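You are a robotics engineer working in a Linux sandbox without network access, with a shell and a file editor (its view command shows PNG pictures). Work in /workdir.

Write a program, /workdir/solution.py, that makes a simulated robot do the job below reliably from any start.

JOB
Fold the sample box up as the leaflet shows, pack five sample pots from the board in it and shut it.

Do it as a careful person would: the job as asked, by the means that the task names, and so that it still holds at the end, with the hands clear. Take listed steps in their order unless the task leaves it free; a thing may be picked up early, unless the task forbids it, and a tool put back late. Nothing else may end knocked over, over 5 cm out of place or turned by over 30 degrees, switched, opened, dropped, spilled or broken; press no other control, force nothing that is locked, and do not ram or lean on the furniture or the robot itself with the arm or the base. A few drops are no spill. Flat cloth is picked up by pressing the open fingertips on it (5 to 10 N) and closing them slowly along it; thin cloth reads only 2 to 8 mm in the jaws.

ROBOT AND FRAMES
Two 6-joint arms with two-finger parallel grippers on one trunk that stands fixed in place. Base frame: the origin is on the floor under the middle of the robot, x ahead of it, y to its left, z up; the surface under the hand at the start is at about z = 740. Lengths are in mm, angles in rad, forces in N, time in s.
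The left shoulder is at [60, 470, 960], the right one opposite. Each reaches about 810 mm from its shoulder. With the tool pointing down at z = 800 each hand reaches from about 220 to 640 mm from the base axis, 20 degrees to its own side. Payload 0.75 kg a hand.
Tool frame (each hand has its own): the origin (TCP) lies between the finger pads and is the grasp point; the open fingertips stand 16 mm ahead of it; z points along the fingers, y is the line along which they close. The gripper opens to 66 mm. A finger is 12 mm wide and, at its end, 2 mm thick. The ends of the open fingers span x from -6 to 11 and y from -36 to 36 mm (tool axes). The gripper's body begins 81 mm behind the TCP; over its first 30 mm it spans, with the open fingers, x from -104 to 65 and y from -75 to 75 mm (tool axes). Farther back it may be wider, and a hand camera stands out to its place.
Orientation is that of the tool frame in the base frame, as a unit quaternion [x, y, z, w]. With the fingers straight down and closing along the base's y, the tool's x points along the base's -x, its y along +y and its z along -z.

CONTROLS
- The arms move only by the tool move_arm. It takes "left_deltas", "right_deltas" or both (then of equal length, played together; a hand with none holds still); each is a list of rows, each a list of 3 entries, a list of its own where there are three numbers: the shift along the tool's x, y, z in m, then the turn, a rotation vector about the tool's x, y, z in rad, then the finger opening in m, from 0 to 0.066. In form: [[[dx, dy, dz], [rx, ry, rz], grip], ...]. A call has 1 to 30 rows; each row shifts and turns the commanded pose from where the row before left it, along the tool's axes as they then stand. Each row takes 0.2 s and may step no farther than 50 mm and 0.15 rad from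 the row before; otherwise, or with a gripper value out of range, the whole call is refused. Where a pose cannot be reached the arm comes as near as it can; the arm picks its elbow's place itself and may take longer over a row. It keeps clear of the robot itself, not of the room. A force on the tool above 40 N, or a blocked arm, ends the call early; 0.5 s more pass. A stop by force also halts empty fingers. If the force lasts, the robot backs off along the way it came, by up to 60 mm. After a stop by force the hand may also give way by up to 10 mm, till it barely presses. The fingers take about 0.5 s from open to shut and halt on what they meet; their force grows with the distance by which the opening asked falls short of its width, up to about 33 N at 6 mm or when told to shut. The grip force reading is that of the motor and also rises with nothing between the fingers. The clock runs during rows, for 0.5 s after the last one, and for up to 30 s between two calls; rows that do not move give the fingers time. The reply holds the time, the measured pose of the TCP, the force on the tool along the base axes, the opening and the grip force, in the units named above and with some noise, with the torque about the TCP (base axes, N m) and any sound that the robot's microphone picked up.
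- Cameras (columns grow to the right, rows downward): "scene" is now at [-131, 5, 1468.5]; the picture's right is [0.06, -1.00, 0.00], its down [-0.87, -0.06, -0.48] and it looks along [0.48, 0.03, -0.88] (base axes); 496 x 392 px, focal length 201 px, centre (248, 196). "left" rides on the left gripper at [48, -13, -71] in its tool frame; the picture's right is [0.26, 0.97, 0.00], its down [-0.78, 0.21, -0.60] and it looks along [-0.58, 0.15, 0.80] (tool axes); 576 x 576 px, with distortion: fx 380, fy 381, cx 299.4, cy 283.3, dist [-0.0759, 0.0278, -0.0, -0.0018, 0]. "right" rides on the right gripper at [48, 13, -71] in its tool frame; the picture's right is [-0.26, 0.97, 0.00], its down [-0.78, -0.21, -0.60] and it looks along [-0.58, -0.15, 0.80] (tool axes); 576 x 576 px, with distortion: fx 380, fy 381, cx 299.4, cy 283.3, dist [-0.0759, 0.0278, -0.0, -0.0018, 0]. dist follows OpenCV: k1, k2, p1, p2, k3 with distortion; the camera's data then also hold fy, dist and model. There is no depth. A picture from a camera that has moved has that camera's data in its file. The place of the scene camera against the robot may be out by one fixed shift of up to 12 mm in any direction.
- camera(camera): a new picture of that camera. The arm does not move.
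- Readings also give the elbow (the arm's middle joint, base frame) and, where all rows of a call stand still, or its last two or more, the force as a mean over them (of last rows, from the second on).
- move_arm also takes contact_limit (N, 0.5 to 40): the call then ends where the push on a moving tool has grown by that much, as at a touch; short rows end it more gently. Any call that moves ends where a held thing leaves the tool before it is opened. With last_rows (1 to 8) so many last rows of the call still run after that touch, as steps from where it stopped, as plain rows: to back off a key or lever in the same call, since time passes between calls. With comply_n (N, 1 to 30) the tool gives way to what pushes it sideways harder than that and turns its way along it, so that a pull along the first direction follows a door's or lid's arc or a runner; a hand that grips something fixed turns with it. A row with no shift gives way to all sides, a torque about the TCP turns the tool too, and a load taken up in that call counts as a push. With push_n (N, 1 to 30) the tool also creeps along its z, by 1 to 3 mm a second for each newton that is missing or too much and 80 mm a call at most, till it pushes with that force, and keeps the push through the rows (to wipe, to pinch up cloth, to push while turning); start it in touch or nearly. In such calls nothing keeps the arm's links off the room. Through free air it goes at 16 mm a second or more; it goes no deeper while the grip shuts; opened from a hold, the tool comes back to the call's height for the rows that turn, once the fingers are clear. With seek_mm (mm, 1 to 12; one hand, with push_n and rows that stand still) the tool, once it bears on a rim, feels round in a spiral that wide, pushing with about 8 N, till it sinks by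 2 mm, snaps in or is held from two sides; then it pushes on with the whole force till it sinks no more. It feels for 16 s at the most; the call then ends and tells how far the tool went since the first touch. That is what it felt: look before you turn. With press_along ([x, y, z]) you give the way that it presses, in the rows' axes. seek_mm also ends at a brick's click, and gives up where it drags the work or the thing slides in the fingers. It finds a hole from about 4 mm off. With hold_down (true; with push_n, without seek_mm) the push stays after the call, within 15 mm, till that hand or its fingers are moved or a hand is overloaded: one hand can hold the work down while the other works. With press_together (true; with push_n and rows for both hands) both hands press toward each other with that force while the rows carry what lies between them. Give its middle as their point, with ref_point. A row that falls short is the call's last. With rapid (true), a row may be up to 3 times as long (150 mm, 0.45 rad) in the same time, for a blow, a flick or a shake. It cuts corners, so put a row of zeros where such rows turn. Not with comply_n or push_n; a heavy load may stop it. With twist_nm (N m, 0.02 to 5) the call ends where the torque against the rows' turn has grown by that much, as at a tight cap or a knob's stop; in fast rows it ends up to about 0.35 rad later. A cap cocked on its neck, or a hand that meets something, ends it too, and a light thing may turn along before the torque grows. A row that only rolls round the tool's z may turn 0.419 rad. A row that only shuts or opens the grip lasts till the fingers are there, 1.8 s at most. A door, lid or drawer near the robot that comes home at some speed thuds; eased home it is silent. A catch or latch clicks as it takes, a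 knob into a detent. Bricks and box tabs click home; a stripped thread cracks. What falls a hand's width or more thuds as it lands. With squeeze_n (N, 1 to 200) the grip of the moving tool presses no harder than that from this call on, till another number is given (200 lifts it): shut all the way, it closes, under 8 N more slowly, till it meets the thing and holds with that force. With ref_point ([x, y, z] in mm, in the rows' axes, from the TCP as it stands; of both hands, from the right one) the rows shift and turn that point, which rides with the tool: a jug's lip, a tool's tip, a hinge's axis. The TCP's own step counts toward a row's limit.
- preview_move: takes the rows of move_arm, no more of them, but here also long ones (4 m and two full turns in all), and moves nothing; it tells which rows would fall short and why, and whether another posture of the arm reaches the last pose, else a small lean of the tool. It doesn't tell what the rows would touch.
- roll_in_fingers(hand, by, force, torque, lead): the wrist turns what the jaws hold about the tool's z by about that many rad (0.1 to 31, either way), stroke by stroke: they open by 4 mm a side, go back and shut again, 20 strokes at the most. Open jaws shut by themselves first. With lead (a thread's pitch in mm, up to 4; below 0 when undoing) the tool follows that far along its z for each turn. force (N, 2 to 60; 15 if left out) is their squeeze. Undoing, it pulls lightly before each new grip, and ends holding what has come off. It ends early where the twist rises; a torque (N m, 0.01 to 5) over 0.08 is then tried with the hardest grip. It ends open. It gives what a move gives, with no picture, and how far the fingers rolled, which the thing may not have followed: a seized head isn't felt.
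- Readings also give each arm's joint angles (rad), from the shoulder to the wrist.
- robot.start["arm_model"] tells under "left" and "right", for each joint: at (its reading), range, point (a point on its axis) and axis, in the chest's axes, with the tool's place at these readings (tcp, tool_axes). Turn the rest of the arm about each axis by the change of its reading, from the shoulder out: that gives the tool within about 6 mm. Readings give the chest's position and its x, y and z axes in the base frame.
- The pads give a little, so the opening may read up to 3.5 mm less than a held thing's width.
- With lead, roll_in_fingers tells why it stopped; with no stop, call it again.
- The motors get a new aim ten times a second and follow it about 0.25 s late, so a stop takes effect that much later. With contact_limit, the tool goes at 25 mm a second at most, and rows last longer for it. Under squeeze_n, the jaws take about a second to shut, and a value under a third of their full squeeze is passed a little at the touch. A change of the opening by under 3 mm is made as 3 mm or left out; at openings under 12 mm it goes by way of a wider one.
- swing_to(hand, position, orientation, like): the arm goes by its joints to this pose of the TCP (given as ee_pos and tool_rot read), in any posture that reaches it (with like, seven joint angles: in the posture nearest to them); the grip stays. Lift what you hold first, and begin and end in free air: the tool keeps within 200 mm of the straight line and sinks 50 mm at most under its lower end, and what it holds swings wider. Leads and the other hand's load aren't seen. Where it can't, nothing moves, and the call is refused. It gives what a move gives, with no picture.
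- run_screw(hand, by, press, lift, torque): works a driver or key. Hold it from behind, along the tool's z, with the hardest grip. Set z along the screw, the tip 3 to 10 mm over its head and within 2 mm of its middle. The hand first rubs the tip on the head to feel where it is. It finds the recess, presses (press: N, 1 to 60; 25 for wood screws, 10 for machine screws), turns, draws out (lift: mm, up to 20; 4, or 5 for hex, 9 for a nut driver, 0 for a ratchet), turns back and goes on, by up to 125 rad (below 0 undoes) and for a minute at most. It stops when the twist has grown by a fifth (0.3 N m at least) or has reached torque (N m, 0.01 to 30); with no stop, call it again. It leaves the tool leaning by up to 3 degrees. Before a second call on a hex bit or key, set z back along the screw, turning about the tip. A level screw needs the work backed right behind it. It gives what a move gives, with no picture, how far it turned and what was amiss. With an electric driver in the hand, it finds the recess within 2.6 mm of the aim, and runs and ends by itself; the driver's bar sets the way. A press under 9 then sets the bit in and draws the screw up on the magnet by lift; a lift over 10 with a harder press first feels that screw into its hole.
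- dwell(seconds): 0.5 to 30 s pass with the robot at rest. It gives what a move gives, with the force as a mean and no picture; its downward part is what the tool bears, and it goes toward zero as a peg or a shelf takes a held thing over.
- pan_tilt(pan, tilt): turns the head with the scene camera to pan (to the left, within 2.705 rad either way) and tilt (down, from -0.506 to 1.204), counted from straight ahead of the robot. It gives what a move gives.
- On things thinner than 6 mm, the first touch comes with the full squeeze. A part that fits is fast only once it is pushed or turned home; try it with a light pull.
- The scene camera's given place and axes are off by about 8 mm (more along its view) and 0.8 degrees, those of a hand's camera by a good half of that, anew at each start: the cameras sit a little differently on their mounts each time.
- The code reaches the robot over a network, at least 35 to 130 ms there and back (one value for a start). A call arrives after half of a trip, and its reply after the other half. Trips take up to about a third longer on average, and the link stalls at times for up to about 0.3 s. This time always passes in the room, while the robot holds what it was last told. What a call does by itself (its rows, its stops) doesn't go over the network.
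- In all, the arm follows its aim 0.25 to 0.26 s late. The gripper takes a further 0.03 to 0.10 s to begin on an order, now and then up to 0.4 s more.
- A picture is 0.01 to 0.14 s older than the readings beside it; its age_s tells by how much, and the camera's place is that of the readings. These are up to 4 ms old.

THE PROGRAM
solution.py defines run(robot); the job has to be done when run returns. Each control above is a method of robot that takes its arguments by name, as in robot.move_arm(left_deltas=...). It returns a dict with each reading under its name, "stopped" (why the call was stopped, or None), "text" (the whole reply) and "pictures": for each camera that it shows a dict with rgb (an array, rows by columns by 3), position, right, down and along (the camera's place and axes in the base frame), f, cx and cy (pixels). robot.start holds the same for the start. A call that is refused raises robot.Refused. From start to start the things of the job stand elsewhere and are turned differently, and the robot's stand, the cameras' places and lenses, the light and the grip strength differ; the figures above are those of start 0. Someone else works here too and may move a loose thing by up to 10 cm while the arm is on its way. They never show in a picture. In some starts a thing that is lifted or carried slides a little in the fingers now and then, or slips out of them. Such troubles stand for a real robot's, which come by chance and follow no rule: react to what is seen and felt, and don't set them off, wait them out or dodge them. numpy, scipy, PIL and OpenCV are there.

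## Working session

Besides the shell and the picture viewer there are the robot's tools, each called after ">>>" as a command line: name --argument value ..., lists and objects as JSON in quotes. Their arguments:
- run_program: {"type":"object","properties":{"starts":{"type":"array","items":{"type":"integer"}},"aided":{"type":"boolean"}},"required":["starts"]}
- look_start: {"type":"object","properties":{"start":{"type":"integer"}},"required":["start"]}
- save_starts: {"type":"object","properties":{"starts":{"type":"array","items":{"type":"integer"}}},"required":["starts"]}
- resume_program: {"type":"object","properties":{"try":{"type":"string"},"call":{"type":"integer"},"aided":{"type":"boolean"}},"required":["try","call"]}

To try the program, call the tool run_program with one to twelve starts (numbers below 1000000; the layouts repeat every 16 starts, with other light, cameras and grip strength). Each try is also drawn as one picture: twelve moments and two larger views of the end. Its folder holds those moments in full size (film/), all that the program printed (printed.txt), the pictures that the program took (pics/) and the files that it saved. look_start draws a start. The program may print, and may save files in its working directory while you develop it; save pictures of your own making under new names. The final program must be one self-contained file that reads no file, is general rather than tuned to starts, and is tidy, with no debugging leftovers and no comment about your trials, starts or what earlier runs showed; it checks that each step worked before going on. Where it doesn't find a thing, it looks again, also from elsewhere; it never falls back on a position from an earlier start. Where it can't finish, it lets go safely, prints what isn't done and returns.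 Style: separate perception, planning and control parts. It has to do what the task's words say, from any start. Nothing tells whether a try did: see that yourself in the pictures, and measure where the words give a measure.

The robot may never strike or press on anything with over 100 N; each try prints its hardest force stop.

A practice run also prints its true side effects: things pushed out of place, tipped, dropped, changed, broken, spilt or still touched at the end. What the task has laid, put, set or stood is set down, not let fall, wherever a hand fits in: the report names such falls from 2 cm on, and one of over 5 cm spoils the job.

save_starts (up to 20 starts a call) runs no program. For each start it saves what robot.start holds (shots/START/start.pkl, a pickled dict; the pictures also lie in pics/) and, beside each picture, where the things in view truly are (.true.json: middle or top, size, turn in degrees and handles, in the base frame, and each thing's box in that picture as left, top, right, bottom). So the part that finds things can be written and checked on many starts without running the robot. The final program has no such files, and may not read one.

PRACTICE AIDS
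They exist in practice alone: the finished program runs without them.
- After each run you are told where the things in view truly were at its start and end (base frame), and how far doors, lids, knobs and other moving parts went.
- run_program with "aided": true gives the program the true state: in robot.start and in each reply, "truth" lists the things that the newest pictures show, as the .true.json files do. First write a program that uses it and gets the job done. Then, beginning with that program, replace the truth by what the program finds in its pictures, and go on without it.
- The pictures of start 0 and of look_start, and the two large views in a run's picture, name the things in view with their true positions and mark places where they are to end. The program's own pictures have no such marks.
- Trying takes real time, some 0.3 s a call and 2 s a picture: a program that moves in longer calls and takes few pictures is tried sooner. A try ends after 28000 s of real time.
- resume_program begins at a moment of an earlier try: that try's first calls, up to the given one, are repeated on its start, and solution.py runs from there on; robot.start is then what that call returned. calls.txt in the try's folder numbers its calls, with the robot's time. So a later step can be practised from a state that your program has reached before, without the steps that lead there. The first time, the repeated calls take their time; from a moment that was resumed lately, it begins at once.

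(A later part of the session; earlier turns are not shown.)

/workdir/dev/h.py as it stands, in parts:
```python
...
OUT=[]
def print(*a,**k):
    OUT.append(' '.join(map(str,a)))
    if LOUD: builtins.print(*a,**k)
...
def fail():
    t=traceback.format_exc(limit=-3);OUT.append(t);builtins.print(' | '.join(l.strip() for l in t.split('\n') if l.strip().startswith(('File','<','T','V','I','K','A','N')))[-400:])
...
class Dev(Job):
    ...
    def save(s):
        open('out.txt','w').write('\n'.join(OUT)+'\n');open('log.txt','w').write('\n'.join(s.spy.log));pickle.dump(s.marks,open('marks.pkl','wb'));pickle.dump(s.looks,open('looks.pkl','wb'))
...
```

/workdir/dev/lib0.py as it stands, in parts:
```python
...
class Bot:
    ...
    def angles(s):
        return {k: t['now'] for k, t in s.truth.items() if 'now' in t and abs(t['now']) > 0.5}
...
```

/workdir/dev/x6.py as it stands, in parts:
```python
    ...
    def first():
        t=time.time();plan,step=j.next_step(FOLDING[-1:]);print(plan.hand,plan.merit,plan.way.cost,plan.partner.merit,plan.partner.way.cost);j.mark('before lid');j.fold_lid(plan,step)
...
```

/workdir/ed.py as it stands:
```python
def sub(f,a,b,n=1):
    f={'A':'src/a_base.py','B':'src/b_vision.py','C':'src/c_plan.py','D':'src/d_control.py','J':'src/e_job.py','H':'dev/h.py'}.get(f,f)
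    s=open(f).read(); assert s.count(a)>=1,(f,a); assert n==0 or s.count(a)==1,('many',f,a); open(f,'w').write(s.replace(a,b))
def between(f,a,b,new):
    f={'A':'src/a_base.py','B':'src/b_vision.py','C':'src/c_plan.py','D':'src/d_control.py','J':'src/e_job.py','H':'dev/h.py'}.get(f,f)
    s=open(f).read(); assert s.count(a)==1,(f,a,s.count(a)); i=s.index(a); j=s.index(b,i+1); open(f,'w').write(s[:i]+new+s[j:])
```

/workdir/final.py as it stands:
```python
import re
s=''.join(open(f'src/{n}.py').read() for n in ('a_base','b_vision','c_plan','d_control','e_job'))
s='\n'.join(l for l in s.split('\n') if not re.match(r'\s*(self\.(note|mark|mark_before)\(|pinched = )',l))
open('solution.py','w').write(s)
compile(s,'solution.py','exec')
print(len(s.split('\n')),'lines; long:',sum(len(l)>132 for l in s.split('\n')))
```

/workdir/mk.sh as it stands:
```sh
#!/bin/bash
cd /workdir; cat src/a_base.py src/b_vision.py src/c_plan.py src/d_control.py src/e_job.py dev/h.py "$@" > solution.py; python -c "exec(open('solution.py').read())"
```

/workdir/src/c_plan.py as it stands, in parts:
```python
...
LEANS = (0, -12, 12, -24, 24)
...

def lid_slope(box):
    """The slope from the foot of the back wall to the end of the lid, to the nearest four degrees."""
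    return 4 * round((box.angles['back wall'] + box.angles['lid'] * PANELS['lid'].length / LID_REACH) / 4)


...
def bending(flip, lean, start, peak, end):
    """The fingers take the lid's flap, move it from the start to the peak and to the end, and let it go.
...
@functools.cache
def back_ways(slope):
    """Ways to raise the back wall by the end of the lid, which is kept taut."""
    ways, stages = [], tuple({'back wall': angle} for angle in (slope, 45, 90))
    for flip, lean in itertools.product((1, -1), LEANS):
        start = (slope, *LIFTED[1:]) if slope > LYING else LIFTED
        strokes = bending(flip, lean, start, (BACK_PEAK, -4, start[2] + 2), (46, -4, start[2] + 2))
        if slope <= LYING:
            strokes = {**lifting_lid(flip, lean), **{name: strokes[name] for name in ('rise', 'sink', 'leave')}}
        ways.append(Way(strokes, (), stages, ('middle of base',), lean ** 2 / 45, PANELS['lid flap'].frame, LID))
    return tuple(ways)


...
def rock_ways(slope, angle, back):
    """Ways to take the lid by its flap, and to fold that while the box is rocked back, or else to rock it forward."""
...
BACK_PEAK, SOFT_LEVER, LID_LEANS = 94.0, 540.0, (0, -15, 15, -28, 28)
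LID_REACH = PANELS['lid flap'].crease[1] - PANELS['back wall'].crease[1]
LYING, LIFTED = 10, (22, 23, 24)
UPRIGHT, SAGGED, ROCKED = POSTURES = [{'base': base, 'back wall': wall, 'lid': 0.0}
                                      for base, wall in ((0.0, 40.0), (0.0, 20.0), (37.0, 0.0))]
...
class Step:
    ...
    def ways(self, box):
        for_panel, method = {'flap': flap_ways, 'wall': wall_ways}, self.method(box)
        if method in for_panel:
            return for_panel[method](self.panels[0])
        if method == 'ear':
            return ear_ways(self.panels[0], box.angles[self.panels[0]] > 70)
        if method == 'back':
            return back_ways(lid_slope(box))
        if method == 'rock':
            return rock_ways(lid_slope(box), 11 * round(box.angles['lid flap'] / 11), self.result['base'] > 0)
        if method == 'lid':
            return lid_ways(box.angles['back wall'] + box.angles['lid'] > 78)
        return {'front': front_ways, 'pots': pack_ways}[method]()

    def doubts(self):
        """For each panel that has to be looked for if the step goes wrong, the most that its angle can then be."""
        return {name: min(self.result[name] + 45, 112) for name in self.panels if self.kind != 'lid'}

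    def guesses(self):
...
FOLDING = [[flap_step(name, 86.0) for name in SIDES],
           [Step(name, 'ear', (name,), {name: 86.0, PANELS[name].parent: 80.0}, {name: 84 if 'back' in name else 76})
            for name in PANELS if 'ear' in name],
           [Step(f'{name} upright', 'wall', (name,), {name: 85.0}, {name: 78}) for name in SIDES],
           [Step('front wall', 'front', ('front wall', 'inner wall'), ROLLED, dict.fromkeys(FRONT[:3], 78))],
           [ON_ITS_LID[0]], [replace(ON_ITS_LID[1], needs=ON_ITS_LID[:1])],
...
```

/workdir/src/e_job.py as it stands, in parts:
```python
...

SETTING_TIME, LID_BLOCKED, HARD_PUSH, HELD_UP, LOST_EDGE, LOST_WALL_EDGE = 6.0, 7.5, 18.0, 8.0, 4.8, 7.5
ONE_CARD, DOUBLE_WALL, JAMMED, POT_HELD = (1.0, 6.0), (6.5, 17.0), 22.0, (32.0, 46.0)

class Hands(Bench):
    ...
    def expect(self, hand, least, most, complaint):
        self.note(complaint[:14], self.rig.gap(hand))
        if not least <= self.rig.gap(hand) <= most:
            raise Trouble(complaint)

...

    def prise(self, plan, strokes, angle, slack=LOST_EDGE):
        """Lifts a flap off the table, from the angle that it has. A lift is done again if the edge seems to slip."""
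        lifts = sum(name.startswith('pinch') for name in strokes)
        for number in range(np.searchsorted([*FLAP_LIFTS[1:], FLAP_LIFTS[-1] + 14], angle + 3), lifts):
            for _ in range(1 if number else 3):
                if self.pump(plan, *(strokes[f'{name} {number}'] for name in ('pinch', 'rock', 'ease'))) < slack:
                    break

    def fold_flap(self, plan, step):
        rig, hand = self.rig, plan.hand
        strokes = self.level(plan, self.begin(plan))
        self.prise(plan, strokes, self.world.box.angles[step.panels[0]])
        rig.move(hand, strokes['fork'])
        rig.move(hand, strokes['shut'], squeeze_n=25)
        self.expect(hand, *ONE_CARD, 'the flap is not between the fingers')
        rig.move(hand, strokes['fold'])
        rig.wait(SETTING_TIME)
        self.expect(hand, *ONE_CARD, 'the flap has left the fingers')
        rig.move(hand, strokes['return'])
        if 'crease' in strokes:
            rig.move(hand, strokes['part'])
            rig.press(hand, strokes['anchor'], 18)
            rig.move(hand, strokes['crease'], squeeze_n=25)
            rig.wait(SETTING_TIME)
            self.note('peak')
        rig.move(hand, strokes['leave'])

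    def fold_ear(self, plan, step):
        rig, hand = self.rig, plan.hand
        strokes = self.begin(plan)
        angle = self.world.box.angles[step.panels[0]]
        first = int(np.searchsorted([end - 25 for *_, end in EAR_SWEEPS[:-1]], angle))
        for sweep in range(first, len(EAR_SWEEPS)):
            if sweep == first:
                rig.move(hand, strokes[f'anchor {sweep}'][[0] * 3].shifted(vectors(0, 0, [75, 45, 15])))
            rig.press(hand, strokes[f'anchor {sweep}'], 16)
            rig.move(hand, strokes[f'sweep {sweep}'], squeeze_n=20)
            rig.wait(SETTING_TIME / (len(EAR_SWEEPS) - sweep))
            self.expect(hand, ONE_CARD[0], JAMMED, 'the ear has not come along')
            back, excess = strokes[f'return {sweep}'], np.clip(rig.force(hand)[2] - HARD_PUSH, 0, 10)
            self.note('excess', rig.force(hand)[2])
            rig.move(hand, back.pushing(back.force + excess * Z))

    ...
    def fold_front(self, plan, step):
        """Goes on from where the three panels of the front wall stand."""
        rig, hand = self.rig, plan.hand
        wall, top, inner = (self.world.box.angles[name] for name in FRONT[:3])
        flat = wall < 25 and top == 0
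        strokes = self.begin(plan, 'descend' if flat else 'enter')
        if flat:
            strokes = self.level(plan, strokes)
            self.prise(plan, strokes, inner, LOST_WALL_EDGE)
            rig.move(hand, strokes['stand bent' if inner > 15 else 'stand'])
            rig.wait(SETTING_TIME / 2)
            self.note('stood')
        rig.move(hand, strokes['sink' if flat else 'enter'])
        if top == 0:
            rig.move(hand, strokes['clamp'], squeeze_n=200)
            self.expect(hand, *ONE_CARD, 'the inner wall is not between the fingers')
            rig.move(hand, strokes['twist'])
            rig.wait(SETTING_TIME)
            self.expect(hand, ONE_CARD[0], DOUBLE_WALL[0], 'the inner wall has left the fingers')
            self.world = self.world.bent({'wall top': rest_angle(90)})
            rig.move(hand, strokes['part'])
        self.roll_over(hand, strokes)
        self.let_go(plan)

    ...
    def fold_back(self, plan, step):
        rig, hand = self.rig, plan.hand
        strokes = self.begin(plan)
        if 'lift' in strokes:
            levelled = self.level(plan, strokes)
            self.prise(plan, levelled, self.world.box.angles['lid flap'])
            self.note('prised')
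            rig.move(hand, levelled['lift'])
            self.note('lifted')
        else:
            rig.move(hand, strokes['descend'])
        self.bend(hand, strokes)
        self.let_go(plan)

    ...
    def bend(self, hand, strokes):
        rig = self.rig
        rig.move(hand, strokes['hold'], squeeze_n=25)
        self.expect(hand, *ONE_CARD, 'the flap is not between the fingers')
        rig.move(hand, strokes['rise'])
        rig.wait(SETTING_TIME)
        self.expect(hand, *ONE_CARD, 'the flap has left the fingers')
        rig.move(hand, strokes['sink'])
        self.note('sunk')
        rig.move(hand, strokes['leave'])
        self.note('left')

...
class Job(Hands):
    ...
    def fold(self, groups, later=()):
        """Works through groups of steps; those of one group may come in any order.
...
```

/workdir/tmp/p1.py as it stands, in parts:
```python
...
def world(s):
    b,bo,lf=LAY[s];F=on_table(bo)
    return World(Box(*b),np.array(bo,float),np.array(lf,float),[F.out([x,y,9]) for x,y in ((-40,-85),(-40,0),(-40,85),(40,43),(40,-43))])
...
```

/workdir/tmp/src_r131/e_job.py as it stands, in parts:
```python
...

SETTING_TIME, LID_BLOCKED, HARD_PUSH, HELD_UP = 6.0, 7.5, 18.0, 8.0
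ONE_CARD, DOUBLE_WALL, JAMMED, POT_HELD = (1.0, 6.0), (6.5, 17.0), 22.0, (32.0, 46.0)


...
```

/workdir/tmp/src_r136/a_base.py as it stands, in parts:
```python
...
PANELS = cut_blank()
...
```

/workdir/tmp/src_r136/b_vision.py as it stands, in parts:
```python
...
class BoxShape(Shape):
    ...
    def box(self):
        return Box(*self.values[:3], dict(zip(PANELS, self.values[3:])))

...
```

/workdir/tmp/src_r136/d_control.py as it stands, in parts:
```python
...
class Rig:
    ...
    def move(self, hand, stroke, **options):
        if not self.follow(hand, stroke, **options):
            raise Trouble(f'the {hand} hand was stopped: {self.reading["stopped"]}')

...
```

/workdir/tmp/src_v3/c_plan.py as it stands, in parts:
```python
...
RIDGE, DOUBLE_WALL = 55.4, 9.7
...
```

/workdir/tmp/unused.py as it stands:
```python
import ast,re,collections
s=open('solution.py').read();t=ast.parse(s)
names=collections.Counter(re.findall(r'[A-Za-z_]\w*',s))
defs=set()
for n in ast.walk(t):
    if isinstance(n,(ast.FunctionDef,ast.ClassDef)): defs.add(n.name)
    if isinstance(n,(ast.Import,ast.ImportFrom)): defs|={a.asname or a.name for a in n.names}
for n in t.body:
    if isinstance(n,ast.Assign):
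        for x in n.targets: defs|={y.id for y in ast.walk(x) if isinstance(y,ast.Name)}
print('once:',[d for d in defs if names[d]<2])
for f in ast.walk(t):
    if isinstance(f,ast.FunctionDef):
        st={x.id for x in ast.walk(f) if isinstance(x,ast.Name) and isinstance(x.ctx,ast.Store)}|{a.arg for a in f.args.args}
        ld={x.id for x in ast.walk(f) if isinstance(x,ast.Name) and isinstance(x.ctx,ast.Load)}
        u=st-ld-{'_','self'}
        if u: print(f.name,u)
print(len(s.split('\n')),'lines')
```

```bash
cd /workdir && for d in runs/13[1-7]_start*; do grep -v "   fit" $d/out.txt 2>/dev/null| awk -v d=$d '/== before/{s=$3" "$4} s~/back wall/&&/the flap is no (4.9|0.0)/{print d, p3; print d,p2; print d, p; print d, $0; n=3; next} n>0{print d,$0; n--} {p3=p2;p2=p;p=$0}' ; done | cut -c1-140; sed -n 1,173p src/d_control.py
```

```text
runs/131_start150    station [ 421.5  156.9 -351.9] | 422,161,9 
runs/131_start150   plan back wall left 6 14.0
runs/131_start150 == before back wall'' call 480 t 1243 422,161,9 
runs/131_start150    the flap is no 0.0 | 423,161,9 
runs/131_start150    TROUBLE the flap is not between the fingers | 423,161,9 
runs/131_start150    found 36.0 2.2 3.0 0.0 36.0 2.2 | 424,162,9 
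runs/131_start150 == back wall' call 506 t 1308 424,162,9 
runs/136_start185    found | 343,90,0 
runs/136_start185   plan back wall left 12 0.0
runs/136_start185 == before back wall'' call 521 t 1335 343,90,0 
runs/136_start185    the flap is no 0.0 | 344,91,0 
runs/136_start185    TROUBLE the flap is not between the fingers | 344,91,0 
runs/136_start185    found 28.0 32.6 15.0 0.0 28.0 32.6 | 346,89,0 
runs/136_start185   plan back wall left 14 0.0
runs/136_start185    found 28.0 32.6 15.0 0.0 28.0 32.6 | 346,89,0 
runs/136_start185   plan back wall left 14 0.0
runs/136_start185 == before back wall''' call 547 t 1396 346,89,0 
runs/136_start185    the flap is no 4.9 | 347,92,0 LID:39 LF:43
runs/136_start185    the flap has l 1.9 | 349,93,-1 WT:76 IW:103 BW:49 LF:-18 LBE:86
runs/136_start185    sunk | 349,93,-1 LBE:77
runs/136_start185    left | 349,93,-1 LF:-0
runs/136_start191    found | 453,96,14 
runs/136_start191   plan back wall left 20 0.0
runs/136_start191 == before back wall'' call 626 t 1654 453,96,14 
runs/136_start191    the flap is no 0.0 | 455,99,14 
runs/136_start191    TROUBLE the flap is not between the fingers | 455,99,14 
runs/136_start191    found 28.0 8.7 42.0 0.0 28.0 8.7 | 457,96,14 
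runs/136_start191   plan back wall left 16 0.0
runs/137_start195    found | 345,161,0 
runs/137_start195   plan back wall left 11 0.0
runs/137_start195 == before back wall'' call 499 t 1309 345,161,0 
runs/137_start195    the flap is no 0.0 | 346,164,0 
runs/137_start195    TROUBLE the flap is not between the fingers | 346,164,0 
runs/137_start195    found 28.0 13.0 33.0 0.0 28.0 13.0 | 341,161,0 
runs/137_start195    station [345.6 146.9 -20.5] | 341,161,0 


# ======================================================================================================================
# Control
# ======================================================================================================================

SAG = np.array([0.0, 2.1, 2.0, 6.0, 3.0, 0.0]) / 1000
FRICTION = np.array([0.3, 5.6, 4.5, 2.3, 3.3, 2.5]) / 1000
FRICTION_PER_LOAD = np.array([0.0, 1.0, 1.0, 5.0, 3.0, 0.0]) / 1000
ROW_SHIFT, ROW_TURN, ROW_JOINT, ROWS_PER_CALL, MOST_PAUSES, MOST_ERROR = 42.0, 0.14, 0.17, 30, 8, 9.0


@dataclass
class Servo:
    """What is known of one arm: the joint angles ordered and aimed at, and the way that each joint last went."""
    ordered: np.ndarray
    aim: np.ndarray
    grip: float
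    drift: np.ndarray = field(default_factory=lambda: np.zeros(6))


class Rig:
    """Moves the soft arms to true poses, allowing for their calibration, sag, friction and load."""

    def __init__(self, robot):
        self.robot, self.reading, self.clicks = robot, robot.start, 0
        self.calibration = first_calibrations(robot.start)
        self.servo = {hand: Servo(self.read_joints(hand), self.read_joints(hand), self.gap(hand)) for hand in HANDS}

    def forget_calibration(self):
        self.calibration = first_calibrations(self.robot.start)

    def read_joints(self, hand):
        return read_joints(self.reading, hand)

    def joints(self, hand):
        return self.read_joints(hand) + self.calibration[hand].joints

    def gap(self, hand):
        return read_gap(self.reading, hand)

    def balls(self, hand):
        return Arm(hand, self.joints(hand)).balls(self.gap(hand))[None]

    def force(self, hand):
        return np.array(self.reading[hand + '_ft_force'], float)

    def pose(self, hand, side=0):
        """Where the hand truly is, as a stroke of one pose."""
        arm, gap = Arm(hand, self.joints(hand)), self.gap(hand)
        tip = arm.tcp + self.calibration[hand].shift + arm.rot @ fingertip(arm.rot, side, gap)
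        return Stroke.of_tip(tip, arm.rot, gap, side, self.servo[hand].grip)

    def locate(self, hand, stroke):
        """Where the point of the hand truly is that the stroke's last pose has as its tip."""
        now = self.pose(hand)
        return now.tcp[0] + now.rot[0] @ stroke.rot[-1].T @ (stroke.tip[-1] - stroke.tcp[-1])

    def within_reach(self, hand, stroke):
        return joint_room(solve_arm(hand, stroke.tcp - self.calibration[hand].shift, stroke.rot)) > -15

    def follow(self, hand, stroke, **options):
        """Plays a stroke; tells whether it ran to its end."""
        calibration = self.calibration[hand]
        if not self.within_reach(hand, stroke).all():
            raise Trouble(f'a pose is beyond the reach of the {hand} arm')
        joints = solve_arm(hand, stroke.tcp - calibration.shift, stroke.rot)
        load = Arm(hand, joints).torques(stroke.tip - calibration.shift, stroke.force)
        return self.follow_joints(hand, joints, stroke.grip, load, **options)

    def follow_joints(self, hand, joints, grips, load=0.0, carrying=False, **options):
        """Unless a thing is being carried, it is no reason to stop that the fingers lose touch."""
        servo, other = self.servo[hand], self.servo[OTHER[hand]]
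        orders, grips = self.orders_for(hand, joints, load), np.broadcast_to(grips, len(joints))
        done, pauses = 0, 0
        while done < len(orders):
            rows, served, kept = [], [], other.ordered
            for number in range(done, len(orders)):
                more = self.rows_between(hand, servo.ordered, orders[number], grips[number])
                if len(rows) + len(more) > ROWS_PER_CALL and rows:
                    break
                rows, served = rows + more, served + [number] * len(more)
                servo.ordered, servo.grip = orders[number], float(grips[number])
            done = served[-1] + 1
            if not self.call('move_arm', **{hand + '_deltas': rows}, **options):
                row, pauses = re.search(r'row (\d+).*left the tool', self.reading['stopped']), pauses + 1
                if carrying or not row or pauses > MOST_PAUSES:
                    return False
                self.restore(OTHER[hand], kept)
                done = min(served[int(row[1]) - 1] + 1, len(orders) - 1)
        return True

    def orders_for(self, hand, joints, load):
        servo, aims = self.servo[hand], joints - self.calibration[hand].joints
        weights = Arm(hand, joints).weight_torques()
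        orders = aims + load / JOINT_STIFFNESS - SAG * weights
        for aim, order, weight in zip(aims, orders, weights):
            servo.drift, servo.aim = np.clip(servo.drift + (aim - servo.aim) / 0.004, -1, 1), aim
            order += servo.drift * (FRICTION + FRICTION_PER_LOAD * np.abs(weight))
        return np.clip(orders, JOINT_RANGE[:, 0] + 0.002, JOINT_RANGE[:, 1] - 0.002)

    def restore(self, hand, order):
        """Gives a hand back the order that a stop has taken from it."""
        servo = self.servo[hand]
        rows, servo.ordered = self.rows_between(hand, servo.ordered, order, servo.grip), order
        self.call('move_arm', **{hand + '_deltas': rows})

    @staticmethod
    def rows_between(hand, start, end, grip):
        for count in itertools.count(max(1, int(np.ceil(np.abs(end - start).max() / ROW_JOINT)))):
            arm = Arm(hand, np.linspace(start, end, count + 1))
            back = np.swapaxes(arm.rot[:-1], 1, 2)
            shifts, turns = rotate(back, np.diff(arm.tcp, axis=0)), to_rotvec(back @ arm.rot[1:])
            if np.linalg.norm(shifts, axis=1).max() <= ROW_SHIFT and np.linalg.norm(turns, axis=1).max() <= ROW_TURN:
                return [[list(shift / 1000), list(by), float(grip) / 1000] for shift, by in zip(shifts, turns)]

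    def call(self, control, **arguments):
        try:
            self.reading = getattr(self.robot, control)(**arguments)
        except self.robot.Refused as refusal:
            for hand in HANDS:
                self.lose_step(hand)
            raise Trouble(f'{control} was refused: {refusal}') from None
        self.clicks += str(self.reading.get('heard')).count('click')
        if self.reading['stopped']:
            for hand in HANDS:
                self.lose_step(hand)
        return not self.reading['stopped']

    def lose_step(self, hand):
        """After a stop the robot holds the arm where it is, without pushing; its aim is no longer known exactly."""
        self.servo[hand].ordered = self.read_joints(hand) - SAG * Arm(hand, self.joints(hand)).weight_torques()

    def regain_step(self, hand):
        """In free air, sets the robot's aim to the one on record, which rows can only change by steps."""
        arm = Arm(hand, self.servo[hand].ordered)
        with contextlib.suppress(Trouble):
            self.call('swing_to', hand=hand, position=arm.tcp.tolist(), like=list(self.reading[hand + '_joint angles']),
                      orientation=Rotation.from_matrix(arm.rot).as_quat().tolist())

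    def move(self, hand, stroke, **options):
        if not self.follow(hand, stroke, **options):
            raise Trouble(f'the {hand} hand was stopped: {self.reading["stopped"]}')

    def wait(self, seconds):
        self.call('dwell', seconds=seconds)

    def touch(self, hand, stroke):
        """Follows a stroke that ends on a level surface, and sets the hand's height by it; tells the error found."""
        calibration = self.calibration[hand]
        self.move(hand, stroke)
        error = self.locate(hand, stroke)[2] - stroke.tip[-1, 2]
        if abs(error) > MOST_ERROR:
            raise Trouble(f'the {hand} hand has not come down where it should')
        calibration.shift, self.servo[hand].aim = calibration.shift - Z * error, self.read_joints(hand)
        return error

    def press(self, hand, pose, newtons):
        """Feels for the level surface that the pose names, from just above it, and presses a fingertip on it."""
        calibration, shift = self.calibration[hand], self.calibration[hand].shift
        try:
            error = self.touch(hand, pose[[0] * 3].shifted(vectors(0, 0, [6, 3, 1])) + pose.pushing(-3 * Z))
            error += self.touch(hand, pose[[0, 0]].pushing(-newtons * Z))
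            if abs(error) > MOST_ERROR or self.force(hand)[2] < newtons / 4:
                raise Trouble(f'the {hand} hand does not press where it should')
        except Trouble:
            calibration.shift = shift
            raise

    def picture(self, camera):
        self.wait(0.5)
        reply = self.robot.camera(camera=camera)
        return View(camera, reply['pictures'][camera], self.reading, self.calibration)
```

```bash
cd /workdir && cat > tmp/e.py <<'EOF'
import sys; sys.path.insert(0,'tmp')
from ed import *
sub('J',"SETTING_TIME, LID_BLOCKED, HARD_PUSH, HELD_UP, LOST_EDGE, LOST_WALL_EDGE = 6.0, 7.5, 18.0, 8.0, 4.8, 7.5\nONE_CARD, DOUBLE_WALL, JAMMED, POT_HELD = (1.0, 6.0), (6.5, 17.0), 22.0, (32.0, 46.0)",
 "SETTING_TIME, LID_BLOCKED, HARD_PUSH, HELD_UP = 6.0, 7.5, 18.0, 8.0\nONE_CARD, FLAT_CARD, DOUBLE_WALL, JAMMED, POT_HELD = (1.0, 6.0), (1.0, 3.5), (6.5, 17.0), 22.0, (32.0, 46.0)\nLOST_EDGE = {'flap': 4.8, 'back': 6.3, 'front': 7.5}")
sub('J',"def prise(self, plan, strokes, angle, slack=LOST_EDGE):","def prise(self, plan, strokes, angle, slack):")
sub('J',"self.prise(plan, strokes, self.world.box.angles[step.panels[0]])","self.prise(plan, strokes, self.world.box.angles[step.panels[0]], LOST_EDGE['flap'])")
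sub('J',"self.prise(plan, strokes, inner, LOST_WALL_EDGE)","self.prise(plan, strokes, inner, LOST_EDGE['front'])")
sub('J',"self.prise(plan, levelled, self.world.box.angles['lid flap'])","self.prise(plan, levelled, self.world.box.angles['lid flap'], LOST_EDGE['back'])")
sub('J',"self.expect(hand, ONE_CARD[0], JAMMED, 'the ear has not come along')","self.expect(hand, -np.inf, JAMMED, 'the ear is jammed')")
sub('J',"""        rig.move(hand, strokes['hold'], squeeze_n=25)
        self.expect(hand, *ONE_CARD, 'the flap is not between the fingers')
        rig.move(hand, strokes['rise'])""","""        rig.move(hand, strokes['hold'], squeeze_n=25)
        self.expect(hand, *FLAT_CARD, 'the flap is not flat between the fingers')
        rig.move(hand, strokes['rise'])""")
sub('C','''def back_ways(slope):
    """Ways to raise the back wall by the end of the lid, which is kept taut."""
    ways, stages = [], tuple({'back wall': angle} for angle in (slope, 45, 90))
    for flip, lean in itertools.product((1, -1), LEANS):
        start = (slope, *LIFTED[1:]) if slope > LYING else LIFTED
        strokes = bending(flip, lean, start, (BACK_PEAK, -4, start[2] + 2), (46, -4, start[2] + 2))
        if slope <= LYING:
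''','''def back_ways(slope, angle):
    """Ways to raise the back wall by the end of the lid, which is kept taut. A lid that lies flat is lifted first."""
    ways, stages = [], tuple({'back wall': wall} for wall in (slope, 45, 90))
    lying = slope <= LYING and angle < STANDING
    start = LIFTED if lying else (slope, max(angle, LIFTED[1]), LIFTED[2] if slope else 28)
    for flip, lean in itertools.product((1, -1), LEANS):
        strokes = bending(flip, lean, start, (BACK_PEAK, -4, start[2] + 2), (46, -4, start[2] + 2))
        if lying:
''')
sub('C',"LYING, LIFTED = 10, (22, 23, 24)","LYING, STANDING, LIFTED = 10, 33, (22, 23, 24)")
sub('C','''        if method == 'back':
            return back_ways(lid_slope(box))
        if method == 'rock':
            return rock_ways(lid_slope(box), 11 * round(box.angles['lid flap'] / 11), self.result['base'] > 0)
''','''        if method == 'back':
            return back_ways(*lid_shape(box))
        if method == 'rock':
            return rock_ways(*lid_shape(box), self.result['base'] > 0)
''')
sub('C','''def lid_slope(box):
    """The slope from the foot of the back wall to the end of the lid, to the nearest four degrees."""
    return 4 * round((box.angles['back wall'] + box.angles['lid'] * PANELS['lid'].length / LID_REACH) / 4)
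''','''def lid_shape(box):
    """In round figures, the slope from the foot of the back wall to the end of the lid, and the angle of the flap."""
    slope = box.angles['back wall'] + box.angles['lid'] * PANELS['lid'].length / LID_REACH
    return 4 * round(slope / 4), 11 * round(box.angles['lid flap'] / 11)
''')
sub('C',"UPRIGHT, SAGGED, ROCKED = POSTURES =","UPRIGHT, _, ROCKED = POSTURES =")
EOF
python -c "exec(open('tmp/e.py').read())"; grep -n "lid_slope\|LOST_WALL" src/*.py tmp/p4.py; grep -n "POSTURES =" -A2 src/c_plan.py
cat > dev/m2.py <<'EOF'
MOST_TROUBLES=3
class D2(Dev):
    once=True
    def prise(s,plan,strokes,angle,slack):
        if D2.once and slack==LOST_EDGE['back']: D2.once=False;return Dev.prise(s,plan,strokes,angle,4.0)
        return Dev.prise(s,plan,strokes,angle,slack)
def run(robot):
    j=D2(robot);t=time.time()
    try:
        if 'ear' in j.stage: j.fold(FOLDING[:3],FOLDING[3:])
        else: j.fold(FOLDING[:6],FOLDING[6:])
    except Exception: fail()
    finally:
        builtins.print('\n'.join(l[:130] for l in OUT if '  fit' not in l)[-2500:],f'{time.time()-t:.0f}s');j.save()
EOF
./mk.sh dev/m2.py
```

```text
553:UPRIGHT, _, ROCKED = POSTURES = [{'base': base, 'back wall': wall, 'lid': 0.0}
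554-                                      for base, wall in ((0.0, 40.0), (0.0, 20.0), (37.0, 0.0))]
555-HOLD_SPOTS = {'rear of base': grid(np.arange(-48, 49, 12), [22, 35, 48], [CARD]),
```

>>> resume_program --try "137_start195" --call 307 --aided true

```text
start 195: the program ran to its end; ended at 970 s after 57 calls; force stops 0; side effects: none; picture: runs/138_start195/film.png
truly, at the start (base frame, mm): sample box middle [341.0, 211.0, 741.0], turned -88.0 degrees; sample pot middle [330.0, -129.0, 761.0], turned 37.0 degrees; sample box inside top [342.0, 211.0, 743.0], turned -88.0 degrees; sample pot middle [283.0, -58.0, 761.0], turned 71.0 degrees; sample pot middle [373.0, -50.0, 761.0], turned 54.0 degrees; sample pot middle [377.0, -200.0, 761.0], turned 3.0 degrees; sample pot middle [420.0, -121.0, 761.0], turned 20.0 degrees; sample box right side middle [344.0, 85.0, 741.0], turned to 0.0 degrees (shut 90.0, open 0.0); sample box right front ear middle [244.0, 82.0, 741.0], turned to -0.0 degrees (shut 90.0, open 0.0); sample box front wall middle [242.0, 208.0, 741.0], turned to -0.0 degrees (shut 90.0, open 0.0); sample box right back ear middle [442.0, 88.0, 741.0], turned to 0.0 degrees (shut 90.0, open 0.0); sample box back wall middle [439.0, 214.0, 741.0], turned to -0.0 degrees (shut 90.0, open 0.0); sample box left side middle [337.0, 337.0, 741.0], turned to 0.0 degrees (shut 90.0, open 0.0); board middle [363.0, -107.0, 744.0], turned 33.0 degrees; sample box right lid wing middle [539.0, 101.0, 741.0], turned to 0.0 degrees (shut 90.0, open 0.0); sample box left front ear middle [237.0, 334.0, 741.0], turned to -0.0 degrees (shut 90.0, open 0.0)
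truly, at the end (base frame, mm): sample box middle [348.0, 135.0, 742.0], turned 5.0 degrees; sample pot middle [330.0, -129.0, 761.0], turned 37.0 degrees; sample box inside top [348.0, 137.0, 743.0], turned 5.0 degrees; sample pot middle [283.0, -58.0, 761.0], turned 71.0 degrees; sample pot middle [373.0, -50.0, 761.0], turned 54.0 degrees; sample pot middle [377.0, -200.0, 761.0], turned 3.0 degrees; sample pot middle [420.0, -121.0, 761.0], turned 20.0 degrees; sample box lid flap middle [324.0, 409.0, 756.0], turned to 46.9 degrees (shut 90.0, open 0.0); sample box left lid wing middle [216.0, 319.0, 742.0], turned to 0.3 degrees (shut 90.0, open 0.0); sample box lid middle [331.0, 326.0, 741.0], turned to -0.0 degrees (shut 90.0, open 0.0)
truly, parts that move: sample box right side turns from 90 (shut) to 0 (open) degrees: 0 at the start, 0 to 143.4 on the way, 89.2 at the end; sample box right front ear turns from 90 (shut) to 0 (open) degrees: -0 at the start, -15.3 to 142.7 on the way, 89.6 at the end; sample box front wall turns from 90 (shut) to 0 (open) degrees: -0 at the start, -0.1 to 90.5 on the way, 89.5 at the end; sample box right back ear turns from 90 (shut) to 0 (open) degrees: 0 at the start, -15.8 to 144.5 on the way, 84.3 at the end; sample box back wall turns from 90 (shut) to 0 (open) degrees: -0 at the start, -0.6 to 9.5 on the way, 0 at the end; sample box left side turns from 90 (shut) to 0 (open) degrees: 0 at the start, 0 to 148.7 on the way, 89.3 at the end; sample box right lid wing turns from 90 (shut) to 0 (open) degrees: 0 at the start, 0 to 0.4 on the way, 0.4 at the end; sample box left front ear turns from 90 (shut) to 0 (open) degrees: -0 at the start, -29.3 to 144.9 on the way, 89.6 at the end
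Traceback (most recent call last): | File "solution.py", line 2865, in recover | File "solution.py", line 2805, in fold | File "solution.py", line 2890, in next_step | <run_path>.Trouble: the back wall cannot be reached
/workdir/runs/137_start195/marks.pkl
resume before back wall 805.1 805.1
  plan back wall left 10 0.0
== before back wall' call 307 t 805 349,131,6 RS:89 RFE:90 RBE:84 FW:90 WT:83 IW:96 LS:89 LFE:90 LBE:88
   seat 0.2 | 350,134,6 
   rock 6.9 -4.5 -107.0 28.4 | 350,134,6 LF:50
   rock 0.2 -6.5 -107.0 24.9 | 350,135,6 LF:72
   rock -8.0 -4.7 -107.0 26.4 | 350,135,6 LF:87
   prised | 351,135,6 LF:47
   lifted | 351,135,6 BW:10 LID:10 LF:60
   the flap is no 6.4 | 351,135,5 LF:52
   TROUBLE the flap is not flat between the fingers | 351,135,5 
   found 0.0 2.2 30.0 0.0 0.0 2.2 | 348,135,5 BW:0 LID:-0 LF:47
   station | 348,135,5 
   station | 348,135,5 
   TROUBLE the back wall cannot be reached | 348,135,5 
   found | 348,135,5 
   station | 348,135,5 
   station | 348,135,5 
   TROUBLE the back wall cannot be reached | 348,135,5 
Traceback (most recent call last):
  File "solution.py", line 2865, in recover
    raise trouble
  File "solution.py", line 2805,  197s
```

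>>> resume_program --try "137_start202" --call 180 --aided true

```text
start 202: the program ran to its end; ended at 758 s after 122 calls; force stops 0; side effects: none; picture: runs/139_start202/film.png
truly, at the start (base frame, mm): sample box middle [326.0, 103.0, 741.0], turned -29.0 degrees; sample pot middle [381.0, -243.0, 761.0], turned -70.0 degrees; sample box inside top [327.0, 104.0, 743.0], turned -29.0 degrees; sample pot middle [444.0, -106.0, 761.0], turned -19.0 degrees; sample pot middle [373.0, -152.0, 761.0], turned -53.0 degrees; sample pot middle [302.0, -199.0, 761.0], turned -87.0 degrees; sample pot middle [452.0, -196.0, 761.0], turned -36.0 degrees; board middle [395.0, -186.0, 744.0], turned -57.0 degrees; sample box front wall middle [277.0, 16.0, 741.0], turned to -0.0 degrees (shut 90.0, open 0.0); sample box wall top middle [264.0, -8.0, 741.0], turned to -0.0 degrees (shut 90.0, open 0.0); sample box inner wall middle [250.0, -32.0, 741.0], turned to -0.0 degrees (shut 90.0, open 0.0); sample box left front ear middle [167.0, 77.0, 741.0], turned to -0.0 degrees (shut 90.0, open 0.0); sample box left side middle [216.0, 164.0, 741.0], turned to 0.0 degrees (shut 90.0, open 0.0); sample box right front ear middle [387.0, -46.0, 741.0], turned to -0.0 degrees (shut 90.0, open 0.0); sample box back wall middle [374.0, 189.0, 741.0], turned to -0.0 degrees (shut 90.0, open 0.0); sample box right side middle [436.0, 41.0, 741.0], turned to 0.0 degrees (shut 90.0, open 0.0)
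truly, at the end (base frame, mm): sample box middle [418.0, 156.0, 742.0], turned -140.0 degrees; sample pot middle [366.0, -266.0, 761.0], turned -66.0 degrees; sample box inside top [419.0, 155.0, 743.0], turned -140.0 degrees; sample pot middle [419.0, -125.0, 761.0], turned -15.0 degrees; sample pot middle [351.0, -176.0, 761.0], turned -49.0 degrees; sample pot middle [284.0, -228.0, 761.0], turned -83.0 degrees; sample pot middle [433.0, -214.0, 761.0], turned -32.0 degrees; sample box right front ear middle [313.0, 164.0, 769.0], turned to 84.5 degrees (shut 90.0, open 0.0); sample box right side middle [338.0, 89.0, 766.0], turned to 84.0 degrees (shut 90.0, open 0.0); sample box right back ear middle [404.0, 54.0, 769.0], turned to 92.5 degrees (shut 90.0, open 0.0); sample box left front ear middle [427.0, 261.0, 768.0], turned to 84.5 degrees (shut 90.0, open 0.0); sample box front wall middle [354.0, 232.0, 741.0], turned to 0.0 degrees (shut 90.0, open 0.0); sample box left back ear middle [522.0, 151.0, 768.0], turned to 88.4 degrees (shut 90.0, open 0.0); sample box left side middle [497.0, 223.0, 766.0], turned to 85.2 degrees (shut 90.0, open 0.0); sample box wall top middle [336.0, 253.0, 742.0], turned to 0.1 degrees (shut 90.0, open 0.0); sample box back wall middle [482.0, 81.0, 742.0], turned to -0.0 degrees (shut 90.0, open 0.0)
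truly, parts that move: sample box front wall turns from 90 (shut) to 0 (open) degrees: -0 at the start, -0 to 0.3 on the way, 0 at the end; sample box wall top turns from 90 (shut) to 0 (open) degrees: -0 at the start, -0 to 0.2 on the way, 0.1 at the end; sample box inner wall turns from 90 (shut) to 0 (open) degrees: -0 at the start, -0 to -0 on the way, 0 at the end; sample box left front ear turns from 90 (shut) to 0 (open) degrees: -0 at the start, -16.7 to 144.2 on the way, 84.5 at the end; sample box left side turns from 90 (shut) to 0 (open) degrees: 0 at the start, 0 to 143.7 on the way, 85.2 at the end; sample box right front ear turns from 90 (shut) to 0 (open) degrees: -0 at the start, -12.7 to 144 on the way, 84.5 at the end; sample box back wall turns from 90 (shut) to 0 (open) degrees: -0 at the start, -0.5 to 0.4 on the way, -0 at the end; sample box right side turns from 90 (shut) to 0 (open) degrees: 0 at the start, 0 to 142.2 on the way, 84 at the end
/workdir/runs/137_start202/marks.pkl
resume before right front ear' 449.0 449.1
  plan right front ear left 20 0.0
== before right front ear'' call 180 t 449 442,137,-140 RS:70 RFE:74 LS:84 LFE:-3 LBE:-3
   the ear is jam 0.4 | 441,136,-141 RS:73 RFE:103
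   excess 25.2 | 441,136,-141 
   the ear is jam 5.3 | 446,133,-143 RS:77 RFE:144
   excess 26.1 | 446,133,-143 
   seen 89.6 | 446,124,-142 RFE:85
== right front ear call 199 t 501 446,124,-142 
  plan left front ear left 20 0.0
== before left front ear call 199 t 501 446,124,-142 
   the ear is jam 1.9 | 449,128,-142 LS:92 LFE:55
   excess 14.1 | 449,128,-142 
   the ear is jam 1.9 | 445,118,-141 LS:88 LFE:108
   excess 23.3 | 445,118,-141 
   the ear is jam 6.1 | 446,115,-139 LS:73 LFE:144
   excess 27.3 | 446,115,-139 
   seen 86.7 | 451,113,-140 LFE:85
== left front ear call 222 t 561 451,113,-140 
   BOARD [ 364.9 -208.1  126.4] [33.8 31.2 27.8 25.1 28.6] | 451,113,-140 
   station [ 401.7  172.7 -139. ] | 451,113,-140 
   the wall is no 1.9 | 449,111,-140 LS:79
  plan right back ear left 20 0.0
== before right back ear call 236 t 595 404,170,-139 LS:85
   the ear is jam 2.3 | 403,167,-140 RS:91 RBE:59
   excess 11.3 | 403,167,-140 
   the ear is jam 2.7 | 410,169,-141 RS:86 RBE:116
   excess 8.4 | 410,169,-141 
   the ear is jam 3.4 | 417,166,-142 RS:80 RBE:157
   excess 7.1 | 417,166,-142 
   seen 91.3 | 409,167,-142 RS:75 RBE:93
== right back ear call 260 t 661 409,167,-142 
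  plan left back ear left 20 0.0
== before left back ear call 260 t 661 409,167,-142 
   the ear is jam 1.9 | 410,171,-143 LS:92 LBE:54
   excess 11.8 | 410,171,-143 
   the ear is jam 1.9 | 411,160,-139 LBE:113
   excess 8.4 | 411,160,-139 
   the ear is jam 3.4 | 415,158,-141 LS:79 LBE:150
   excess 8.0 | 415,158,-141 
   seen 89.4 | 417,162,-140 LS:76 LBE:88
== left back ear call 283 t 719 417,162,-140 
  plan left side upright left 20 0.0
== before left side upright call 283 t 719 417,162,-140 
   the wall is no 1.9 | 415,159,-139 LS:79
   seen 86.1 | 416,158,-139 LS:85
== left side upright call 293 t 742 416,158,-139 
  plan right side upright left 20 0.0
== before right side upright call 293 t 742 416,158,-139 
   the wall is no 1.9 | 417,158,-139 RS:78
   seen 84.2 | 418,156,-140 RS:84
== right side upright call 302 t 757 418,156,-140  388s
```

```bash
cd /workdir && cat > tmp/e.py <<'EOF'
import sys; sys.path.insert(0,'tmp')
from ed import *
sub('C','''    lying = slope <= LYING and angle < STANDING
    start = LIFTED if lying else (slope, max(angle, LIFTED[1]), LIFTED[2] if slope else 28)
''','''    lying = slope <= LYING and angle < STANDING
    start = LIFTED if lying else (slope, max(angle, 23), 24) if slope > LYING else (0, max(angle, 55), 28)
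''')
sub('C','''UPRIGHT, _, ROCKED = POSTURES = [{'base': base, 'back wall': wall, 'lid': 0.0}
                                      for base, wall in ((0.0, 40.0), (0.0, 20.0), (37.0, 0.0))]
''','''POSTURES = [{'base': base, 'back wall': wall, 'lid': 0.0} for base, wall in ((0.0, 40.0), (0.0, 20.0), (37.0, 0.0))]
UPRIGHT, ROCKED = POSTURES[0], POSTURES[-1]
''')
EOF
python -c "exec(open('tmp/e.py').read())"; grep -n "def back_ways" -A14 src/c_plan.py; grep -n "def find_angles" -A32 src/b_vision.py; ./mk.sh dev/m2.py; grep -n "==" runs/138_start195/out.txt; sed -n 335,345p runs/138_start195/calls.txt
```

```text
465:def back_ways(slope, angle):
466-    """Ways to raise the back wall by the end of the lid, which is kept taut. A lid that lies flat is lifted first."""
467-    ways, stages = [], tuple({'back wall': wall} for wall in (slope, 45, 90))
468-    lying = slope <= LYING and angle < STANDING
469-    start = LIFTED if lying else (slope, max(angle, 23), 24) if slope > LYING else (0, max(angle, 55), 28)
470-    for flip, lean in itertools.product((1, -1), LEANS):
471-        strokes = bending(flip, lean, start, (BACK_PEAK, -4, start[2] + 2), (46, -4, start[2] + 2))
472-        if lying:
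473-            strokes = {**lifting_lid(flip, lean), **{name: strokes[name] for name in ('rise', 'sink', 'leave')}}
474-        ways.append(Way(strokes, (), stages, ('middle of base',), lean ** 2 / 45, PANELS['lid flap'].frame, LID))
475-    return tuple(ways)
476-
477-
478-@functools.cache
479-def rock_ways(slope, angle, back):
511:def find_angles(sights, screens, in_doubt):
512-    """The angles of the panels in doubt, each given with the most that it can be, from views and the box in them.
513-
514-    Each panel hangs on the one before it, and the first two are looked for together. An edge of a picture that the
515-    rest of the box accounts for tells nothing about them."""
516-    def accounted_for(view, box):
517-        sighting = Sighting(view, BoxShape(box, in_doubt), screens)
518-        clear = sighting.agreement() > 0.5
519-        return cKDTree(sighting.pixels()[clear])
520-
521-    def support(angles):
522-        total = 0.0
523-        for (view, box), known in zip(sights, knowns):
524-            sighting = Sighting(view, BoxShape(box.bent(angles), names[len(angles):]), screens)
525-            agreement = sighting.agreement()
526-            total += (agreement[moving[sighting.edges.part] & (known.query(sighting.pixels())[0] > 4)] - 0.6).sum()
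527-        return total
528-
529-    names, found, knowns = list(in_doubt), {}, [accounted_for(*sight) for sight in sights]
530-    moving = np.array([bool(set(names) & set(lineage(name))) for name in PANELS])
531-    for group in filter(None, (names[:2], names[2:])):
532-        tried = grid(*(np.arange(0, in_doubt[name], min(2.0 + len(group), 300 / PANELS[name].length))
533-                       for name in group))
534-        found = max(({**found, **dict(zip(group, angles))} for angles in tried), key=support)
535-    return found
4:== before back wall' call 307 t 805 349,131,6 RS:89 RFE:90 RBE:84 FW:90 WT:83 IW:96 LS:89 LFE:90 LBE:88
335 873.2 s move_arm
336 874.0 s swing_to
337 877.1 s move_arm
338 877.9 s swing_to
339 883.9 s move_arm
340 888.9 s move_arm
341 890.0 s dwell
342 890.0 s camera
343 898.8 s move_arm
344 903.5 s move_arm
345 904.6 s dwell
```

```bash
cd /workdir && cat > tmp/e.py <<'EOF'
import sys; sys.path.insert(0,'tmp')
from ed import *
sub('C','''        return {name: min(self.result[name] + 45, 112) for name in self.panels if self.kind != 'lid'}
''','''        return {name: min(self.result[name] + (70 if name == 'lid flap' else 45), 112)
                for name in self.panels if self.kind != 'lid'}
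''')
EOF
python -c "exec(open('tmp/e.py').read())"; ./mk.sh dev/m2.py
```

```text
(no output)
```

>>> resume_program --try "137_start195" --call 307 --aided true

```text
start 195: the program ran to its end; ended at 1028 s after 79 calls; force stops 0; side effects: none; picture: runs/140_start195/film.png
truly, at the start (base frame, mm): sample box middle [341.0, 211.0, 741.0], turned -88.0 degrees; sample pot middle [330.0, -129.0, 761.0], turned 37.0 degrees; sample box inside top [342.0, 211.0, 743.0], turned -88.0 degrees; sample pot middle [283.0, -58.0, 761.0], turned 71.0 degrees; sample pot middle [373.0, -50.0, 761.0], turned 54.0 degrees; sample pot middle [377.0, -200.0, 761.0], turned 3.0 degrees; sample pot middle [420.0, -121.0, 761.0], turned 20.0 degrees; sample box right side middle [344.0, 85.0, 741.0], turned to 0.0 degrees (shut 90.0, open 0.0); sample box right front ear middle [244.0, 82.0, 741.0], turned to -0.0 degrees (shut 90.0, open 0.0); sample box front wall middle [242.0, 208.0, 741.0], turned to -0.0 degrees (shut 90.0, open 0.0); sample box right back ear middle [442.0, 88.0, 741.0], turned to 0.0 degrees (shut 90.0, open 0.0); sample box back wall middle [439.0, 214.0, 741.0], turned to -0.0 degrees (shut 90.0, open 0.0); sample box left side middle [337.0, 337.0, 741.0], turned to 0.0 degrees (shut 90.0, open 0.0); board middle [363.0, -107.0, 744.0], turned 33.0 degrees; sample box right lid wing middle [539.0, 101.0, 741.0], turned to 0.0 degrees (shut 90.0, open 0.0); sample box left front ear middle [237.0, 334.0, 741.0], turned to -0.0 degrees (shut 90.0, open 0.0)
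truly, at the end (base frame, mm): sample box middle [345.0, 154.0, 786.0], turned 5.0 degrees; sample pot middle [330.0, -129.0, 761.0], turned 37.0 degrees; sample box inside top [345.0, 156.0, 786.0], turned 5.0 degrees; sample pot middle [283.0, -58.0, 761.0], turned 71.0 degrees; sample pot middle [373.0, -50.0, 761.0], turned 54.0 degrees; sample pot middle [377.0, -200.0, 761.0], turned 3.0 degrees; sample pot middle [420.0, -121.0, 761.0], turned 20.0 degrees; sample box wall top middle [347.0, 127.0, 868.0], turned to 82.8 degrees (shut 90.0, open 0.0); sample box inner wall middle [348.0, 116.0, 847.0], turned to 96.3 degrees (shut 90.0, open 0.0); sample box front wall middle [349.0, 109.0, 850.0], turned to 89.5 degrees (shut 90.0, open 0.0); sample box left side middle [242.0, 160.0, 806.0], turned to 89.2 degrees (shut 90.0, open 0.0); sample box right side middle [445.0, 177.0, 806.0], turned to 89.2 degrees (shut 90.0, open 0.0); sample box left back ear middle [265.0, 219.0, 763.0], turned to 88.4 degrees (shut 90.0, open 0.0); sample box right back ear middle [413.0, 233.0, 762.0], turned to 84.7 degrees (shut 90.0, open 0.0); sample box back wall middle [338.0, 237.0, 742.0], turned to 37.0 degrees (shut 90.0, open 0.0); sample box lid middle [330.0, 330.0, 742.0], turned to -0.0 degrees (shut 90.0, open 0.0)
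truly, parts that move: sample box right side turns from 90 (shut) to 0 (open) degrees: 0 at the start, 0 to 89.2 on the way, 89.2 at the end; sample box right front ear turns from 90 (shut) to 0 (open) degrees: -0 at the start, -0 to 89.6 on the way, 89.6 at the end; sample box front wall turns from 90 (shut) to 0 (open) degrees: -0 at the start, -0 to 89.5 on the way, 89.5 at the end; sample box right back ear turns from 90 (shut) to 0 (open) degrees: 0 at the start, 0 to 89.6 on the way, 84.7 at the end; sample box back wall turns from 90 (shut) to 0 (open) degrees: -0 at the start, -0.1 to 89.9 on the way, 37 at the end; sample box left side turns from 90 (shut) to 0 (open) degrees: 0 at the start, 0 to 89.3 on the way, 89.2 at the end; sample box right lid wing turns from 90 (shut) to 0 (open) degrees: 0 at the start, 0 to 0.4 on the way, 0.4 at the end; sample box left front ear turns from 90 (shut) to 0 (open) degrees: -0 at the start, -0 to 89.6 on the way, 89.6 at the end
/workdir/runs/138_start195/marks.pkl
resume before back wall' 805.1 805.1
  plan back wall left 10 0.0
== before back wall'' call 307 t 805 349,131,6 RS:89 RFE:90 RBE:84 FW:90 WT:83 IW:96 LS:89 LFE:90 LBE:88
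   seat 0.4 | 351,135,6 
   rock 7.6 -4.8 -107.0 27.1 | 351,135,6 LF:50
   rock 0.0 -6.4 -107.0 23.5 | 351,135,6 LF:72
   rock -8.0 -5.2 -107.0 23.9 | 351,135,6 LF:86
   prised | 351,135,6 LF:46
   lifted | 351,135,6 BW:10 LID:10 LF:60
   the flap is no 6.6 | 351,135,5 LF:52
   TROUBLE the flap is not flat between the fingers | 351,135,5 
   found 0.0 2.2 36.0 0.0 0.0 2.2 | 348,135,5 BW:-0 LID:-0 LF:46
  plan back wall left 13 0.0
== before back wall''' call 349 t 909 348,135,5 
   the flap is no 2.0 | 349,138,5 LF:54
   the flap has l 1.8 | 350,139,5 RBE:90 BW:90 LID:6 LF:-5
   sunk | 350,140,5 RBE:86 BW:47 LID:-0
   left | 350,140,5 BW:42 LF:9
   seen 44.8 0.0 0.0 | 349,139,5 
== back wall call 373 t 991 349,139,5 
  plan lid flap left 11 0.0
== before lid flap call 373 t 991 349,139,5 
   entered | 349,139,5 
   the flap is no 2.0 | 352,134,5 LF:31
   the flap has l 2.0 | 350,136,5 B:37 BW:-0 LF:115
   sunk | 346,139,5 LF:69
   left | 346,139,5 LF:67
   seen 60.7 | 346,139,5 
== lid flap call 386 t 1028 346,139,5  201s
```

```bash
cd /workdir && cp -r src tmp/src_r141 && python final.py && python tmp/unused.py && awk 'length>120' solution.py | wc -l && grep -n "note(\|mark(\|print(" solution.py
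```

```text
2891 lines; long: 0
once: ['fold_lid', '__matmul__', 'fold_back', 'fold_front', 'fold_rock', 'fold_wall', 'fold_flap', 'fold_ear']
frames {'view'}
edges {'view'}
frames {'view'}
frames {'view'}
orders_for {'order'}
fold_wall {'step'}
fold_front {'step'}
fold_back {'step'}
fold_rock {'step'}
fold_lid {'step'}
2891 lines
0
2888:        print(f'Giving up: {trouble}. Not done: {", ".join(job.left_undone())}.')
```

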